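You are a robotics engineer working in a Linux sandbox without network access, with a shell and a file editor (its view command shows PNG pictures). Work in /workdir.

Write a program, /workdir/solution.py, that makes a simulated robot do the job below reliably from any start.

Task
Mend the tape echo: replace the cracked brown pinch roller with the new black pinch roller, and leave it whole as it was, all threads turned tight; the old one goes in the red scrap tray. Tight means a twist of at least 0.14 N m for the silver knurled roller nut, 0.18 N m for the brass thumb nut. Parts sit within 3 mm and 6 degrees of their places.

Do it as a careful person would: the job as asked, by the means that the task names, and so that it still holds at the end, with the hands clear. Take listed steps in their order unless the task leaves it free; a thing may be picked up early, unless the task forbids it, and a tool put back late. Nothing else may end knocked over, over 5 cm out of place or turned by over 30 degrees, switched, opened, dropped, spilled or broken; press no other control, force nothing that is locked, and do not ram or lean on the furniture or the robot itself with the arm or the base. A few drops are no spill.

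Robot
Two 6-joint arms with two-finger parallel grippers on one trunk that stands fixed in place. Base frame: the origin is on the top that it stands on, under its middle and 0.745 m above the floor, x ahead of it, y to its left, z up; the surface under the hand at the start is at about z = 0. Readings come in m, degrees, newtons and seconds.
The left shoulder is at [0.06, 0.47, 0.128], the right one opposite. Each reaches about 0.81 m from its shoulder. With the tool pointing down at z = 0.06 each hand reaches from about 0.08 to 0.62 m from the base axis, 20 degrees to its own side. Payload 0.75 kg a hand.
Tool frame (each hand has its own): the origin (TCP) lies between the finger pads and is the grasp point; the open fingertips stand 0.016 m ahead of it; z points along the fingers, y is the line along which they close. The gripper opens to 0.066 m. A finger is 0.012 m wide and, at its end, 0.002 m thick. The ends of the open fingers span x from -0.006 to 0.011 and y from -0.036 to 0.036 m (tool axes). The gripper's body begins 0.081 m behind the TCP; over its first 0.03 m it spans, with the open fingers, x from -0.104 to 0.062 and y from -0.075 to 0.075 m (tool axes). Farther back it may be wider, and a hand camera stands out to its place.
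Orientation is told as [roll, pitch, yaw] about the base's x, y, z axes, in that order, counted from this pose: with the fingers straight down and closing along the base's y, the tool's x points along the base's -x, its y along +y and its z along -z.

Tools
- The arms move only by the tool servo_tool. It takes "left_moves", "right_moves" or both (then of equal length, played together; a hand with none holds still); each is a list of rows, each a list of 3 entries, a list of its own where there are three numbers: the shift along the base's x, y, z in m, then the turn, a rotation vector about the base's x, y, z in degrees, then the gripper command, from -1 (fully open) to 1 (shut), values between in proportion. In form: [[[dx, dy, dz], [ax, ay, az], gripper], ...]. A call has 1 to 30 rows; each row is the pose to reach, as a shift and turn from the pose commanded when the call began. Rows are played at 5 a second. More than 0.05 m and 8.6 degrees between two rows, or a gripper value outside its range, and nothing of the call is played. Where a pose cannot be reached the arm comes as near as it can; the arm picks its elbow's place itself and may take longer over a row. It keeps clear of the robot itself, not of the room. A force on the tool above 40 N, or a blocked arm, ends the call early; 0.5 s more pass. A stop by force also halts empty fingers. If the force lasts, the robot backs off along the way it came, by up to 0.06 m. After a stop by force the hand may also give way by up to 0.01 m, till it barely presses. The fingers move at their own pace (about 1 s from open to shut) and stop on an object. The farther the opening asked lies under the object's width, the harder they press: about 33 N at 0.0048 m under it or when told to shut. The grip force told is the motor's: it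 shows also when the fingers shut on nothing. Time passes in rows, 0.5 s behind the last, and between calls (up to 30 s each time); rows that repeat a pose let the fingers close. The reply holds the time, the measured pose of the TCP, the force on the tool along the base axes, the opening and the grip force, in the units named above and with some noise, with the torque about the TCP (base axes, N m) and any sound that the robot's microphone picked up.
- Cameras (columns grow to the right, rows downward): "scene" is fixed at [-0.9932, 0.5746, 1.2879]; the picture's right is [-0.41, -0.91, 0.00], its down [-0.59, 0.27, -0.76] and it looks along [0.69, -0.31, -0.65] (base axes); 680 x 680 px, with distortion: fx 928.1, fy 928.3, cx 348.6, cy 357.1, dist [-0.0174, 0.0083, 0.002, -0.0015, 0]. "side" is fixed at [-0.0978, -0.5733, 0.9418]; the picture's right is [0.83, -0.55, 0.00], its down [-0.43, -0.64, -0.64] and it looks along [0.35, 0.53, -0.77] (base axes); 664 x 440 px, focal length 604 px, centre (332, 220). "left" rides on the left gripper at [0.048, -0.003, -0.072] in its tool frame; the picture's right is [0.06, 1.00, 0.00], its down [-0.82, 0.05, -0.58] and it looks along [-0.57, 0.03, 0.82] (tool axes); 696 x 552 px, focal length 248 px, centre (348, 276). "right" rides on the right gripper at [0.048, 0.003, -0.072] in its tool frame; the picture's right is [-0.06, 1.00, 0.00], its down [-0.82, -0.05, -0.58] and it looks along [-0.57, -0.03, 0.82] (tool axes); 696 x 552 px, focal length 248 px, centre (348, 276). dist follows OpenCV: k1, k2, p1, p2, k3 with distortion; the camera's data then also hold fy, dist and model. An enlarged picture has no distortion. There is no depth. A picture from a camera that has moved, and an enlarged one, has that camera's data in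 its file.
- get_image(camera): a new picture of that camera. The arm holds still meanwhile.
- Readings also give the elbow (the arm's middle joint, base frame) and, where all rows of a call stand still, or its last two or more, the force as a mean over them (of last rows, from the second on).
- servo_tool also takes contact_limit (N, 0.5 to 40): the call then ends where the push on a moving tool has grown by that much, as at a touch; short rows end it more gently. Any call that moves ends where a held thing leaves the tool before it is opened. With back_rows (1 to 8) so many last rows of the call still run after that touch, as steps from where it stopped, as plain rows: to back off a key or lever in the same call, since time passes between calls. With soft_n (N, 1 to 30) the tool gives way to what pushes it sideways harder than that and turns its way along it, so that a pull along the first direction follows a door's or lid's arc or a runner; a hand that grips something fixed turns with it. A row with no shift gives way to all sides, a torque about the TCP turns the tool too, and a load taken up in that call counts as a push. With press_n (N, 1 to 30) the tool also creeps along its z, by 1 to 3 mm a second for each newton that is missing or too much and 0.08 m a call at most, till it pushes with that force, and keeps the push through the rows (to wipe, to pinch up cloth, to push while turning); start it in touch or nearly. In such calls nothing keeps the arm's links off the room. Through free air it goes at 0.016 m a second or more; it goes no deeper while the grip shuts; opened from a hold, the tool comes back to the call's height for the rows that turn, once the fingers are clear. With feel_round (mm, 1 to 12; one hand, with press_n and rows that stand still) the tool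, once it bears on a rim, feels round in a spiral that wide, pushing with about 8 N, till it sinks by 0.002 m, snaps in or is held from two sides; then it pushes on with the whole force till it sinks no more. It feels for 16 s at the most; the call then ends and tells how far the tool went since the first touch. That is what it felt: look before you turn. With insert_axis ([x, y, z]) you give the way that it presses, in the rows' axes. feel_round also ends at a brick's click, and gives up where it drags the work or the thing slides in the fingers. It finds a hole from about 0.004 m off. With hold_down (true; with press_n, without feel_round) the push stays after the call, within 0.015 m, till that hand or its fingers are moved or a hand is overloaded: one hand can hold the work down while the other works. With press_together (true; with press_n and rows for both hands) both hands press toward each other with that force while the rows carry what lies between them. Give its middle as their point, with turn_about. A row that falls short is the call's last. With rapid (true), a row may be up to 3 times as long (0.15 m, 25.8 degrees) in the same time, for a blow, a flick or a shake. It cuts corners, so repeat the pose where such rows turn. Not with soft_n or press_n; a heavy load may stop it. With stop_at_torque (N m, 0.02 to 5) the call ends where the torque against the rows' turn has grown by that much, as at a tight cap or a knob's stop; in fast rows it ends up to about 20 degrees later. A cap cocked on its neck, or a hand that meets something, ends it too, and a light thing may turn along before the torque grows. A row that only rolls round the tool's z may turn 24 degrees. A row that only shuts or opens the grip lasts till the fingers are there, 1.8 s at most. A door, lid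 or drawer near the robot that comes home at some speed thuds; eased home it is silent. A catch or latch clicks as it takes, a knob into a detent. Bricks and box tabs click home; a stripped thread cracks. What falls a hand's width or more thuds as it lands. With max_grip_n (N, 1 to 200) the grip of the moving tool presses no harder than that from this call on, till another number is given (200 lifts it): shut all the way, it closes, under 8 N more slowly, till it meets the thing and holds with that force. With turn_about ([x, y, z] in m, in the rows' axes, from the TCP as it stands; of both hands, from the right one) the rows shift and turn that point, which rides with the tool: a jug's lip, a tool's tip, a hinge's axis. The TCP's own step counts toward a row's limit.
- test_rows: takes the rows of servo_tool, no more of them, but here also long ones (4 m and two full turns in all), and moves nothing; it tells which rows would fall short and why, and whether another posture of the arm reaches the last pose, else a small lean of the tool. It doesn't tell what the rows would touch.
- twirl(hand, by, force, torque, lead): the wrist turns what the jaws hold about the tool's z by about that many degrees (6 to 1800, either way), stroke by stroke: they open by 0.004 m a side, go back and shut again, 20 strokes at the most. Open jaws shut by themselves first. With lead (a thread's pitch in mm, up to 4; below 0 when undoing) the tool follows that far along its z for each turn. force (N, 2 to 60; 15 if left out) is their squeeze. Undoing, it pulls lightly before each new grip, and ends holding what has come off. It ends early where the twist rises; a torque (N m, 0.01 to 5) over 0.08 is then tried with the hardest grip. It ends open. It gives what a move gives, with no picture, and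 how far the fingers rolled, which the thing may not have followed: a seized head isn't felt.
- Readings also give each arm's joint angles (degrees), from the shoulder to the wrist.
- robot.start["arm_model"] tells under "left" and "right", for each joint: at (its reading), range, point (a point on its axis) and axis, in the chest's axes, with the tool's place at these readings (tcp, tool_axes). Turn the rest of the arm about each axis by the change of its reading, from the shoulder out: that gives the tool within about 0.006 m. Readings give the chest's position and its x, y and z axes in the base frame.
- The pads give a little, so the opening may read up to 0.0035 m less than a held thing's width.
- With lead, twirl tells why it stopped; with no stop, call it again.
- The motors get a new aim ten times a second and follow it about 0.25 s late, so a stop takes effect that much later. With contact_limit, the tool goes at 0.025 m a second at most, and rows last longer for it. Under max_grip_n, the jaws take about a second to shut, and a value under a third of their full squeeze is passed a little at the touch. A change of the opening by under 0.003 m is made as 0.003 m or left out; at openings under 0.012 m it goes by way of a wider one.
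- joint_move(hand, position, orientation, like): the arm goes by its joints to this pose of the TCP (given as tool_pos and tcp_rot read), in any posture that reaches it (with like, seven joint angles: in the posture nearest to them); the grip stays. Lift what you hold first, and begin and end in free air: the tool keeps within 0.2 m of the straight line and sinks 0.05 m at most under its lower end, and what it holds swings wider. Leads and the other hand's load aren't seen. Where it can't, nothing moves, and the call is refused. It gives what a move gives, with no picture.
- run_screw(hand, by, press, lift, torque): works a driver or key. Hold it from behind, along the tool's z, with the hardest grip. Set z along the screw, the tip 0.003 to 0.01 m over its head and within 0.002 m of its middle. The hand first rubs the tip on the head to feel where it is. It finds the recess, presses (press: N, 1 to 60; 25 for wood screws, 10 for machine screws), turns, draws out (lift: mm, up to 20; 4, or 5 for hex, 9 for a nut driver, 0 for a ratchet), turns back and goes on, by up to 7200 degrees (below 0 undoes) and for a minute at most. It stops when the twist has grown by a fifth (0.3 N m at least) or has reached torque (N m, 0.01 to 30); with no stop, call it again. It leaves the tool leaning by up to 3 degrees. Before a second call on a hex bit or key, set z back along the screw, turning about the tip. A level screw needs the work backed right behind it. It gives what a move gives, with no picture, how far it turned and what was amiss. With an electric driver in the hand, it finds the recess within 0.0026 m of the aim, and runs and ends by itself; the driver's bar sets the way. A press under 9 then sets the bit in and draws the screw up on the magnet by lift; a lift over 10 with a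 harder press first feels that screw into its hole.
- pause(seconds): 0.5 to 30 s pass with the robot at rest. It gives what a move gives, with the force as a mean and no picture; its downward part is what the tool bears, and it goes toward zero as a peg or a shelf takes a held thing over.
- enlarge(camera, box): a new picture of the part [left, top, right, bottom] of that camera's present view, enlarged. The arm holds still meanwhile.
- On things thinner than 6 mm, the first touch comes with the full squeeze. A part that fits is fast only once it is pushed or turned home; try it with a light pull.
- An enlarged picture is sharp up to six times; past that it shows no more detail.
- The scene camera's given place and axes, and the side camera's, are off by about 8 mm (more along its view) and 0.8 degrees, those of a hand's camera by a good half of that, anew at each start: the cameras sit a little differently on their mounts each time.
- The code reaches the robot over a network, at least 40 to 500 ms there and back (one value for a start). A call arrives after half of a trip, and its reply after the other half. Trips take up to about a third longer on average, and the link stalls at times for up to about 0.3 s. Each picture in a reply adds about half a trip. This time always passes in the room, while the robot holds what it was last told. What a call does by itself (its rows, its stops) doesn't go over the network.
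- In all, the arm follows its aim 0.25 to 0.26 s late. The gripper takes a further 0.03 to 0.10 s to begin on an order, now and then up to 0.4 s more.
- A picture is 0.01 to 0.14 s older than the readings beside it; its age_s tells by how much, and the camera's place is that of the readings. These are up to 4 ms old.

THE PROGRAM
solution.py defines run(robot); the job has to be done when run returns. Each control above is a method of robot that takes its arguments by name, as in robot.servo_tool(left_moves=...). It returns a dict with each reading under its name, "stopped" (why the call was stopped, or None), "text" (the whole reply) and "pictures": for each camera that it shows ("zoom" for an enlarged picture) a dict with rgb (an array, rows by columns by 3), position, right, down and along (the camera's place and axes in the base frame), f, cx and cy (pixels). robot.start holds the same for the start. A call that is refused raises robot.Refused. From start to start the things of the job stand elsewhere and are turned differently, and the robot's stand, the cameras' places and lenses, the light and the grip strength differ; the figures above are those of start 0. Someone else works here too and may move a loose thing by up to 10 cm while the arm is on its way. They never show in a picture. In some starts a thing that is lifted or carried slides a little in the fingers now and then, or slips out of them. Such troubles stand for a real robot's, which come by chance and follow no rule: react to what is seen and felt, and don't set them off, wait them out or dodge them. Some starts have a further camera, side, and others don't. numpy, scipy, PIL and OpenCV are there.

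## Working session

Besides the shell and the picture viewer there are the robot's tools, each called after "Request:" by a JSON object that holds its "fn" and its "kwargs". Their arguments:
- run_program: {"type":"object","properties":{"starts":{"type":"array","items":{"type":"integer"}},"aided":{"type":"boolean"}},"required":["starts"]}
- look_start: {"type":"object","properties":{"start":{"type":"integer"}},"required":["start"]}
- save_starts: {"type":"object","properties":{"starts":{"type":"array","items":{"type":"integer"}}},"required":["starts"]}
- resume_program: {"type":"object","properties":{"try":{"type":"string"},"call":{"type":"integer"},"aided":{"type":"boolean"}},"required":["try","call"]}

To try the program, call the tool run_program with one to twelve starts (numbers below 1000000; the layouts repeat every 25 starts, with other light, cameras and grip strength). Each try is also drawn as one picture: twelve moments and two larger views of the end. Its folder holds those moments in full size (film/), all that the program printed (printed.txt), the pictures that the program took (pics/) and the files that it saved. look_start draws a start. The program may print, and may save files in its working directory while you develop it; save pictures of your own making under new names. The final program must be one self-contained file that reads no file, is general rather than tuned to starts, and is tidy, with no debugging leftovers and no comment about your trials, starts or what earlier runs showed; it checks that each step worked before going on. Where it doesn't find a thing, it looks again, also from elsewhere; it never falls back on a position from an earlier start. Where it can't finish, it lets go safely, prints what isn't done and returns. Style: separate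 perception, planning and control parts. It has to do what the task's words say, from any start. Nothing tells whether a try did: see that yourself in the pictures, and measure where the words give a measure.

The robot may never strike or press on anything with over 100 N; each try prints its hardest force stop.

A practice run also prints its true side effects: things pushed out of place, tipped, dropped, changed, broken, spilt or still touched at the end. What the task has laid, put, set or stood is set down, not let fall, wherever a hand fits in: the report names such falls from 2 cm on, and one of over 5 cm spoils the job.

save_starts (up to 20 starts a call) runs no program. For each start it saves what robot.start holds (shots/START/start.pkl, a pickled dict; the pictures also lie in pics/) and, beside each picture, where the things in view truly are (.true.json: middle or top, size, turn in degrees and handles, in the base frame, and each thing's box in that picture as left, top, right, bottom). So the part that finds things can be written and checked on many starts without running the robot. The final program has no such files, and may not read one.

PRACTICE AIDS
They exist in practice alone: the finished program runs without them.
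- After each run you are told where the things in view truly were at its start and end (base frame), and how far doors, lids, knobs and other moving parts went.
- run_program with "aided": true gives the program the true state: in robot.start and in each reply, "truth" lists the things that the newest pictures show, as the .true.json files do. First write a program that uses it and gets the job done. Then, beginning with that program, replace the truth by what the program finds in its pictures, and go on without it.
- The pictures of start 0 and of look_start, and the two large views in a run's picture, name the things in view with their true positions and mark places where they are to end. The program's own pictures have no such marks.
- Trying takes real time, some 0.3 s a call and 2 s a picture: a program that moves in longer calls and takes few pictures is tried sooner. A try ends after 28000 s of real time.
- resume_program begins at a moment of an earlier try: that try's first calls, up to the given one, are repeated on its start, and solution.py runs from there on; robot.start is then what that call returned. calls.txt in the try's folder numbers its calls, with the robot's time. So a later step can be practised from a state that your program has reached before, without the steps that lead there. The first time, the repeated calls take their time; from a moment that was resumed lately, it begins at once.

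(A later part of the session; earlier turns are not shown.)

```bash
cd /workdir && cat src/dev.py src/res.py src/x1.py ed.py rep.py t35.py; ls runs
```

```text
import pickle as _pickle, functools as _ft, traceback as _tb
class Logged:
    def __init__(self, robot, n=0):
        self._r = robot; self.start = robot.start; self.Refused = robot.Refused
        self._f = open('log.pkl','wb'); self.n = n; self.truth = {}; self.depth=0
        self._t = open('trace.txt','w'); self.clock = 0; self.npic=0
        self._dump('start', {}, robot.start)
        globals()['DEV'] = self
    def _dump(self, name, kw, r):
        rr = {k:v for k,v in r.items() if k!='pictures'}
        rr['pictures'] = {c:{a:b for a,b in p.items() if a!='rgb'} for c,p in r.get('pictures',{}).items()}
        _pickle.dump((self.n,name,kw,rr), self._f); self._f.flush()
        self.clock = r.get('clock', self.clock)
        self.truth = r.get('truth') or self.truth
    def note(self, *a):
        a=['['+' '.join('%.1f'%v for v in np.ravel(x))+']' if isinstance(x,(np.ndarray,list)) else ('%.3g'%x if isinstance(x,float) else x) for x in a]
        print(self.n,'%.0fs'%self.clock,' '*self.depth,*a,file=self._t,flush=True)
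    def __getattr__(self, name):
        def call(**kw):
            self.n += 1
            r = getattr(self._r,name)(**kw)
            self._dump(name,kw,r)
            extra=[l for l in r['text'].split('\n') if l and not l.startswith(('left_','right_','clock','chest','left joints','right joints','taken')) and 'of its own' not in l and not r.get('pictures')]
            if r['stopped'] or extra: self.note('<'+name+'>', 'STOP '+str(r['stopped']) if r['stopped'] else '', ' | '.join(x for x in extra if x!=r['stopped'] and str(r['stopped']) not in x)[:300])
            return r
        return call
def mm(tw): return np.r_[tw[:3]*1000,np.degrees(tw[3:])]
def _pp(T): return 'None' if T is None else '(%.1f %.1f %.1f y%.0f l%.1f)'%(*(T[:3,3]*1000),np.degrees(yaw_of(T)),np.degrees(lean_of(T)))
def _hs(h): r=h.reply; d=h.side; return '%s %s F%s Mz%.2f w%.1f g%.0f'%(d[0],_pp(h.pose),np.round(r[d+'_ft_force']).astype(int).tolist(),r[d+'_moment'][2],1000*r[d+'_gripper_width'],r[d+'_grasp_force'])
def _wrap(owner,name,after=None,before=None):
    f=getattr(owner,name) if owner else globals()[name]
    @_ft.wraps(f)
    def g(*a,**k):
        if before: DEV.note('>'+name,before(*a,**k)); DEV.depth+=1
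        n0=DEV.n
        try: r=f(*a,**k)
        finally:
            if before: DEV.depth-=1
        if after:
            t=after(r,DEV.n-n0,*a,**k)
            if t: DEV.note(name,*t)
        return r
    if owner: setattr(owner,name,g)
    else: globals()[name]=g
_wrap(None,'fit_in',lambda f,n,p,model,*a:(getattr(getattr(model,'__self__',0),'name','deck'),mm(f.state),'m%d s%.2f d%.1f'%(f.matched,f.share,f.doubt*1000)))
_wrap(Hand,'nudge',lambda r,n,h,g,*a,**k: VERBOSE and (mm(h.error(g)),_hs(h)))
_wrap(Hand,'settle',lambda r,n,h,g,*a,**k: n and (n,mm(h.error(g))))
_wrap(Hand,'advance',lambda r,n,h,s,*a,**k:(n,'of %.1f left %.1f'%(norm(s)*1e3,r*1e3),_hs(h)))
_wrap(Hand,'roll',lambda r,n,h,*a,**k:('q6 %.1f lead %.1f'%(np.degrees(h.joints[5]),np.degrees(h.lead[5])),_hs(h)))
_wrap(Hand,'grip',lambda r,n,h,*a,**k:(_hs(h),))
_wrap(Worker,'travel',lambda r,n,w,g:(n,_pp(g),'miss %.1f'%(1e3*w.hand.miss(g))))
_wrap(Worker,'see_load',lambda r,n,w,p:('held',_pp(w.hand.held)))
_wrap(Worker,'_note',lambda r,n,w,p,T:(p.name,_pp(p.pose)))
_wrap(Worker,'calibrate',lambda r,n,w,v:(np.degrees(w.hand.offsets),mm(twist(w.hand.mount,w.hand.told_mount)),_pp(inv(w.hand.frame))))
_wrap(Worker,'find_mount',lambda r,n,w:(r,mm(twist(w.hand.mount,w.hand.told_mount))))
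for _n in ('reach_for','search','unscrew'): _wrap(Worker,_n,None,lambda w,p,*a:p.name)
for _n in ('put','slip_on'): _wrap(Worker,_n,None,lambda w,p,*a:_pp(p))
class _P(_pickle.Pickler):
    def persistent_id(s,o):
        if isinstance(o,Logged): return 'robot'
        if isinstance(o,type) and globals().get(o.__name__) is o and o.__module__==__name__: return o.__name__
class _U(_pickle.Unpickler):
    def persistent_load(s,i): return DEV if i=='robot' else globals()[i]
def checkpoint(job,k):
    job.right.hand.grip((1-job.right.hand.command)/2*FULL_OPENING)
    _P(open('ck%d.pkl'%k,'wb')).dump((DEV.n,job)); DEV.note('CHECKPOINT',k)
def restore(robot,path):
    Logged(robot); n,job=_U(open(path,'rb')).load(); DEV.n=n
    for w in (job.right,job.left): w.hand._take(robot.start)
    for a,b in zip(job.bench.parts,Bench().parts): a.__dict__.update({k:v for k,v in b.__dict__.items() if k not in ('pose','last_pose')})
    return job
RESUME=('015_start6',8)
VERBOSE=True

def screw_down(self, nut):
    hand=self.hand; hand.unload(); turns=0
    for k in range(10):
        q0=hand.joints[5]; share=(np.radians(STROKE)-q0)/2/np.pi
        hand.open_to(0)
        if k: hand.grip(0,20)
        stop=hand.roll(STROKE,rate=23.5 if turns<4.5 else 12,lift=-PITCH*share,stop_at_torque=.1)
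        turns+=(hand.joints[5]-q0)/2/np.pi
        DEV.note('turns',turns)
        nut.pose=raised(nut.home,PITCH*max(0,THREAD_TURNS-turns))
        if stop and turns>4:
            for j in range(14):
                if abs(hand._reading('moment')[2])>.36: break
                hand.roll(np.degrees(hand.joints[5]+hand.lead[5])+2)
            break
        self.regrip(nut,-STROKE)
    hand.take_up(nut)
Worker.screw_down=screw_down
def run(robot):
    first=0
    if RESUME and robot.start['clock']>0: job=restore(robot,'/workdir/runs/%s/ck%d.pkl'%RESUME); first=RESUME[1]
    else: job=Repair(Logged(robot))
    for k,(name,step) in list(enumerate(job.steps()))[first:]:
        DEV.note('=====',k,name)
        try: step()
        except Exception as e:
            DEV.note(_tb.format_exc()); print('failed',name,repr(e)[:200]); return
        checkpoint(job,k+1)
def sub(f,a,b,cnt=1):
    s=open('/workdir/src/'+f).read(); assert s.count(a)>=1,(f,a)
    assert cnt==0 or s.count(a)==1,(f,a,'many')
    open('/workdir/src/'+f,'w').write(s.replace(a,b))
"""offline replay: current sources + a run's checkpoints and pictures"""
from ana import *
import sys, time
__name__='rep'
exec(''.join(open('src/'+f).read() for f in ['a_head.py','b_edges.py','c_models.py','d_find.py','e_plan.py','f_hand.py','g_work.py','h_job.py']))
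class U(pickle.Unpickler):
    def persistent_load(s,i): return None if i=='robot' else globals()[i]
def ck(run,k): return U(open(f'{run}/ck{k}.pkl','rb')).load()
_logs={}
def log_of(run):
    if run not in _logs: _logs[run]={n:(name,kw,r) for n,name,kw,r in load_log(run)}
    return _logs[run]
def picture_at(run,n,hand,masked=True):
    L=log_of(run); k=n
    while k in L and hand.side+'_tool_pos' not in L[k][2]: k-=1
    if k not in L: k=0
    hand._take(L[k][2])
    c,p=list(L[n][2]['pictures'].items())[0]
    pic=Picture(dict(p,rgb=rgb(p)))
    if c!='zoom':
        hand.read=pic.told@inv(hand.told_mount); hand.joints=hand.arm.inverse(hand.read,hand.joints)
    return hand._placed(pic,masked)
def mm(tw): return np.round(np.r_[tw[:3]*1000,np.degrees(tw[3:])],1)
def crop(pic,point,half,scale,pts=None):
    c=np.round(pic.project(point)).astype(int)
    M=np.array([[scale,0,-(c[0]-half-.5)*scale-.5],[0,scale,-(c[1]-half-.5)*scale-.5]],float)
    im=cv2.warpAffine(pic.rgb[:,:,::-1].copy(),M,(2*half*scale,2*half*scale),flags=cv2.INTER_CUBIC)
    if pts is not None:
        for q in pic.project(pts)@M[:,:2].T+M[:,2]: cv2.circle(im,tuple(np.round(q).astype(int)),1,(0,255,0),-1)
    return im
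from rep import *
run=sys.argv[1]; a,b=map(int,sys.argv[2:4])
_,job=ck('runs/015_start6',8); h=job.right.hand
L=log_of(run); prev=None
for n in range(a,b):
    name,kw,r=L[n]
    if name!='servo_tool': print(n,name); continue
    h._take(r); q=h.joints.copy()
    if prev is not None:
        rows=[np.r_[x[0],np.radians(x[1])] for x in kw['right_moves']]
        J=h.arm.forward(q)[1]
        print(n,len(rows),'peak',np.round(np.degrees(np.linalg.solve(J,rows[-2 if len(rows)>1 else 0])),2),'last',np.round(np.degrees(np.linalg.solve(J,rows[-1])),2),'got',np.round(np.degrees(q-prev),2))
    prev=q
002_start6
003_start0
003_start10
003_start6
004_start6
005_start6
006_start6
007_start0
007_start6
008_start6
009_start6
010_start6
011_start6
012_start6
013_start0
013_start14
013_start18
013_start3
013_start4
013_start9
014_start14
014_start6
015_start6
016_start6
017_start6
018_start6
019_start6
```

```bash
cd /workdir && ls runs/019_start6 && grep -n "=====\|CHECKPOINT" runs/019_start6/trace.txt && awk '/===== 10/,0' runs/019_start6/trace.txt | grep -v nudge | cut -c1-200 | tail -120
```

```text
calls.txt
ck10.pkl
ck11.pkl
ck9.pkl
film
film.png
log.pkl
pics
printed.txt
solution.py
trace.txt
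1:383 764s  ===== 8 fit the new roller
95:454 879s  CHECKPOINT 9
96:454 879s  ===== 9 fit the spacer
206:528 986s  CHECKPOINT 10
207:528 986s  ===== 10 fit the silver roller nut
346:630 1164s  CHECKPOINT 11
347:630 1164s  ===== 11 fit the head cover
561 1041s   settle 5 [0.1 0.0 -0.0 -0.2 0.1 -0.1]
562 1041s   fit_in silver roller nut [0.3 0.0 -0.0 0.8 3.0 -0.0] m48 s0.80 d0.1
562 1041s   see_load held (1.5 0.3 16.8 y-0 l0.0)
562 1041s   fit_in deck [0.0 0.0 -0.1 0.0 -0.0 0.0] m272 s0.99 d0.1
567 1049s   settle 5 [0.1 -0.0 -0.5 -0.2 0.3 -0.1]
568 1049s   fit_in silver roller nut [0.3 -0.1 -0.0 0.5 2.9 -0.0] m48 s0.80 d0.1
568 1049s   see_load held (1.5 0.3 16.8 y-0 l0.0)
568 1049s   fit_in deck [-0.0 -0.0 0.0 0.0 -0.0 -0.0] m269 s0.98 d0.1
573 1058s   settle 5 [-0.4 0.6 -1.1 -0.2 0.3 -0.1]
574 1058s   fit_in silver roller nut [0.3 -0.0 -0.0 0.5 3.0 -0.0] m48 s0.80 d0.1
574 1058s   see_load held (1.5 0.3 16.9 y-0 l0.0)
574 1058s   fit_in deck [-0.1 -0.2 0.2 0.0 -0.0 -0.0] m272 s0.99 d0.1
576 1062s   advance 2 of 6.2 left 0.3 r (-1.1 -23.8 121.6 y150 l0.8) F[-3, -4, -1] Mz0.02 w23.1 g21
576 1062s   advance 0 of 0.3 left 0.3 r (-1.1 -23.8 121.6 y150 l0.8) F[-3, -4, -1] Mz0.02 w23.1 g21
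577 1065s  roll q6 164.6 lead 0.4 r (-0.9 -24.9 120.9 y-127 l0.8) F[-1, -5, 2] Mz0.07 w23.1 g21
577 1065s  turns 0.768
578 1069s  roll q6 -164.2 lead -0.8 r (-1.1 -23.3 121.2 y-158 l0.5) F[0, 0, 0] Mz0.02 w31.8 g0
579 1069s  fit_in deck [-0.0 1.2 -0.1 -0.3 0.1 0.1] m245 s0.90 d0.1
581 1073s  settle 2 [-0.5 -0.4 0.4 -0.1 0.1 0.0]
582 1075s  grip r (1.2 -25.2 121.2 y-158 l0.2) F[2, 0, 3] Mz0.01 w23.1 g19
583 1079s  roll q6 164.2 lead 0.8 r (0.4 -24.5 120.4 y-126 l0.1) F[2, 1, 0] Mz0.03 w23.1 g18
583 1079s  turns 1.68
584 1083s  roll q6 -164.3 lead -0.6 r (0.6 -23.7 120.4 y-158 l0.3) F[-1, 0, -1] Mz-0.05 w32.2 g0
585 1083s  fit_in deck [-0.0 -0.3 0.2 -0.0 0.0 0.0] m244 s0.90 d0.1
587 1087s  settle 2 [-0.3 -0.3 0.5 -0.0 0.2 0.3]
588 1088s  grip r (0.8 -24.8 119.9 y-157 l0.4) F[2, 2, 2] Mz0.03 w23.1 g18
589 1092s  roll q6 164.4 lead 0.5 r (0.3 -24.7 119.3 y-126 l0.3) F[0, -2, 0] Mz-0.01 w23.1 g18
589 1092s  turns 2.59
590 1096s  roll q6 -164.5 lead -0.4 r (0.6 -24.0 119.4 y-157 l0.3) F[-1, -3, -1] Mz0.04 w32.2 g0
591 1096s  fit_in deck [0.1 0.2 0.1 0.0 -0.0 -0.0] m237 s0.89 d0.1
594 1102s  settle 3 [-0.4 0.5 0.7 0.0 0.1 0.1]
595 1103s  grip r (0.5 -25.3 119.2 y-157 l0.3) F[0, -1, 0] Mz0.03 w23.4 g19
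596 1107s  roll q6 164.2 lead 0.8 r (0.0 -24.7 117.9 y-126 l0.2) F[3, 0, 1] Mz0.01 w23.1 g18
596 1107s  turns 3.51
597 1111s  roll q6 -164.7 lead -0.3 r (0.3 -24.6 118.2 y-157 l0.3) F[0, -2, -1] Mz-0.01 w32.2 g0
598 1111s  fit_in deck [0.1 -0.2 -0.0 0.0 0.0 -0.0] m238 s0.89 d0.1
600 1115s  settle 2 [-0.2 0.1 0.2 0.0 0.2 -0.1]
601 1116s  grip r (0.6 -25.1 118.6 y-157 l0.3) F[-1, -1, 0] Mz-0.01 w23.4 g18
602 1120s  roll q6 164.3 lead 0.7 r (-0.0 -24.5 117.8 y-126 l0.2) F[2, 1, 2] Mz-0.02 w23.1 g20
602 1120s  turns 4.42
603 1124s  roll q6 -164.2 lead -0.8 r (0.2 -24.4 117.8 y-158 l0.2) F[0, 0, 0] Mz0.00 w32.2 g0
604 1124s  fit_in deck [-0.1 -0.1 -0.1 0.0 0.0 0.0] m237 s0.89 d0.1
606 1128s  settle 2 [-0.3 -0.4 -0.2 -0.1 0.2 0.1]
607 1130s  grip r (0.8 -25.1 118.0 y-158 l0.3) F[0, -2, 0] Mz0.01 w23.4 g18
608 1133s  roll q6 164.3 lead 0.7 r (-0.0 -24.2 117.0 y-126 l0.3) F[0, -1, 5] Mz0.04 w23.1 g17
608 1133s  turns 5.34
609 1137s  roll q6 -164.1 lead -0.9 r (-0.1 -24.3 117.1 y-158 l0.2) F[0, 0, 0] Mz-0.01 w32.2 g0
610 1137s  fit_in deck [0.1 0.2 0.3 -0.0 -0.0 -0.0] m233 s0.88 d0.1
611 1139s  grip r (0.1 -25.1 116.9 y-157 l0.2) F[0, 0, 1] Mz-0.01 w23.4 g18
612 1145s  <servo_tool> STOP stopped in row 24 (right hand): the torque grew by the amount asked; the commanded pose is now the measured one 
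612 1145s  roll q6 89.2 lead -0.2 r (-1.2 -24.9 116.2 y-51 l0.1) F[-1, -2, 4] Mz-0.19 w23.1 g19
612 1145s  turns 6.04
613 1146s  roll q6 89.4 lead 1.7 r (-1.2 -24.9 116.2 y-51 l0.0) F[0, -1, 4] Mz0.11 w23.1 g19
614 1147s  roll q6 91.1 lead 2.0 r (-1.1 -25.0 116.2 y-53 l0.0) F[0, -1, 3] Mz0.23 w23.1 g20
615 1148s  roll q6 93.1 lead 1.9 r (-1.0 -25.0 116.2 y-55 l0.1) F[0, -1, 2] Mz0.21 w23.1 g20
616 1149s  roll q6 94.7 lead 2.4 r (-1.1 -25.0 116.3 y-57 l0.0) F[-2, -2, 0] Mz0.26 w23.1 g19
617 1150s  roll q6 96.9 lead 2.2 r (-1.1 -25.0 116.2 y-59 l0.1) F[0, 1, 3] Mz0.19 w23.1 g19
618 1151s  roll q6 99.2 lead 1.9 r (-1.3 -24.8 116.2 y-61 l0.1) F[1, 1, 2] Mz0.22 w23.1 g19
619 1152s  roll q6 100.5 lead 2.6 r (-1.3 -24.7 116.2 y-62 l0.1) F[-2, -2, -1] Mz0.28 w23.1 g19
620 1153s  roll q6 102.7 lead 2.4 r (-1.4 -24.6 116.2 y-65 l0.1) F[0, 0, 0] Mz0.25 w23.1 g20
621 1154s  roll q6 104.9 lead 2.2 r (-1.3 -24.5 116.2 y-67 l0.1) F[2, 2, 0] Mz0.31 w23.1 g20
622 1155s  roll q6 106.6 lead 2.5 r (-1.4 -24.3 116.2 y-68 l0.1) F[2, 4, 0] Mz0.30 w23.1 g19
623 1156s  roll q6 108.6 lead 2.5 r (-1.3 -24.2 116.2 y-70 l0.0) F[1, 2, 2] Mz0.28 w23.4 g20
624 1157s  roll q6 110.6 lead 2.5 r (-1.4 -23.8 116.3 y-73 l0.2) F[0, 3, 2] Mz0.28 w23.4 g21
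625 1158s  roll q6 112.6 lead 2.5 r (-1.6 -23.1 116.1 y-75 l0.3) F[-1, 2, 1] Mz0.26 w23.4 g21
626 1159s  roll q6 114.5 lead 2.6 r (-1.7 -22.7 116.1 y-77 l0.4) F[-1, 3, 4] Mz0.23 w23.4 g21
627 1160s  grip r (-0.7 -24.1 116.1 y-78 l0.4) F[0, 0, 0] Mz0.03 w37.4 g0
629 1162s  fit_in deck [-1.4 -0.7 -0.8 0.3 -0.2 -0.0] m301 s0.97 d0.3
629 1162s  fit_in silver roller nut [0.2 0.5 1.1 2.4 -0.4 0.0] m64 s0.80 d0.6
629 1162s  _note silver roller nut (0.2 -23.7 98.0 y0 l0.0)
630 1164s  grip r (0.4 -24.0 168.6 y-77 l0.4) F[-1, -2, -2] Mz-0.01 w37.4 g0
630 1164s  CHECKPOINT 11
630 1164s  ===== 11 fit the head cover
630 1164s  >reach_for head cover
632 1172s   travel 2 (37.7 -243.6 92.5 y70 l0.0) miss 1.2
633 1172s   fit_in head cover [1.5 -0.5 -0.7 0.3 0.7 -0.0] m74 s1.00 d0.2
633 1172s   _note head cover (38.9 -244.6 -0.2 y-20 l0.0)
635 1176s   settle 2 [-0.4 -0.2 -0.7 0.0 0.4 -1.2]
636 1176s   fit_in head cover [0.0 -0.1 0.0 0.3 0.4 -0.0] m74 s1.00 d0.2
636 1176s   _note head cover (38.8 -244.7 -0.2 y-20 l0.0)
641 1184s   settle 5 [-0.1 0.1 -0.8 0.2 0.2 -0.1]
644 1190s   advance 3 of 25.8 left -1.1 r (38.5 -244.2 40.6 y70 l0.2) F[-2, 0, -2] Mz0.06 w60.5 g0
645 1191s   settle 1 [0.2 0.1 0.9 0.3 0.2 -0.1]
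646 1193s  grip r (38.6 -244.6 40.8 y70 l0.3) F[2, -1, 0] Mz-0.04 w46.9 g22
646 1193s  >slip_on (0.0 0.0 78.0 y-0 l0.0)
648 1201s   travel 2 (-0.2 -0.0 131.6 y90 l0.3) miss 2.1
649 1201s   fit_in head cover [-0.6 -1.1 0.2 0.3 -0.5 -0.0] m55 s0.92 d0.1
649 1201s   see_load held (0.7 0.1 40.9 y90 l0.6)
649 1201s   fit_in deck [1.1 -0.7 0.5 0.1 0.1 -0.0] m73 s1.00 d0.8
654 1209s   settle 5 [-0.2 -0.2 0.1 -0.0 0.4 -0.1]
655 1209s   fit_in head cover [0.0 0.0 0.1 -0.1 0.4 -0.1] m59 s0.98 d0.1
655 1209s   see_load held (0.7 0.4 40.8 y90 l0.5)
655 1209s   fit_in deck [-0.0 -0.2 -0.3 0.0 -0.0 0.0] m89 s1.00 d0.6
660 1218s   settle 5 [0.4 0.4 -0.6 0.2 -0.2 0.1]
661 1218s   fit_in head cover [0.0 0.0 0.1 -0.1 0.2 0.0] m60 s1.00 d0.1
661 1218s   see_load held (0.7 0.5 40.7 y90 l0.5)
661 1218s   fit_in deck [0.1 0.0 0.1 -0.0 0.0 -0.0] m87 s1.00 d0.6
665 1224s   settle 4 [0.1 0.1 0.6 0.2 -0.3 -0.2]
666 1224s   fit_in head cover [-0.0 0.0 0.0 0.0 -0.1 0.0] m60 s1.00 d0.1
666 1224s   see_load held (0.7 0.4 40.7 y90 l0.4)
666 1224s   fit_in deck [0.1 0.2 -0.1 0.0 -0.0 -0.0] m89 s1.00 d0.6
670 1231s   settle 4 [0.1 -0.0 -0.0 0.0 -0.1 0.0]
671 1231s   fit_in head cover [0.0 0.0 0.0 -0.1 0.1 -0.0] m60 s1.00 d0.1
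671 1231s   see_load held (0.7 0.5 40.7 y90 l0.5)
671 1231s   fit_in deck [-0.1 -0.1 -0.1 0.0 0.0 0.0] m88 s1.00 d0.6
672 1234s   advance 1 of 4.3 left 0.6 r (0.1 1.2 119.3 y90 l0.9) F[0, 0, 0] Mz0.01 w46.9 g22
672 1234s   advance 0 of 0.6 left 0.6 r (0.1 1.2 119.3 y90 l0.9) F[0, 0, 0] Mz0.01 w46.9 g22
675 1240s  advance 3 of 11.6 left 6.2 r (-0.4 2.2 113.8 y90 l0.5) F[-4, -4, 12] Mz-0.04 w46.9 g22
676 1241s  grip r (0.0 1.3 108.6 y90 l0.5) F[-1, 0, 2] Mz0.00 w60.9 g0
678 1243s  fit_in deck [-0.5 -0.4 -0.2 0.0 -0.1 0.0] m223 s0.98 d0.3
678 1243s  fit_in head cover [1.0 2.2 0.5 -4.4 0.7 0.1] m74 s1.00 d0.2
678 1243s  _note head cover (-0.0 0.3 73.7 y0 l3.9)
678 1243s  Traceback (most recent call last):
  File "solution.py", line 1659, in run
    try: step()
         ~~~~^^
  File "solution.py", line 1559, in fit
    raise Setback(f"the {part.name} is not in its place")
<run_path>.Setback: the head cover is not in its place
```

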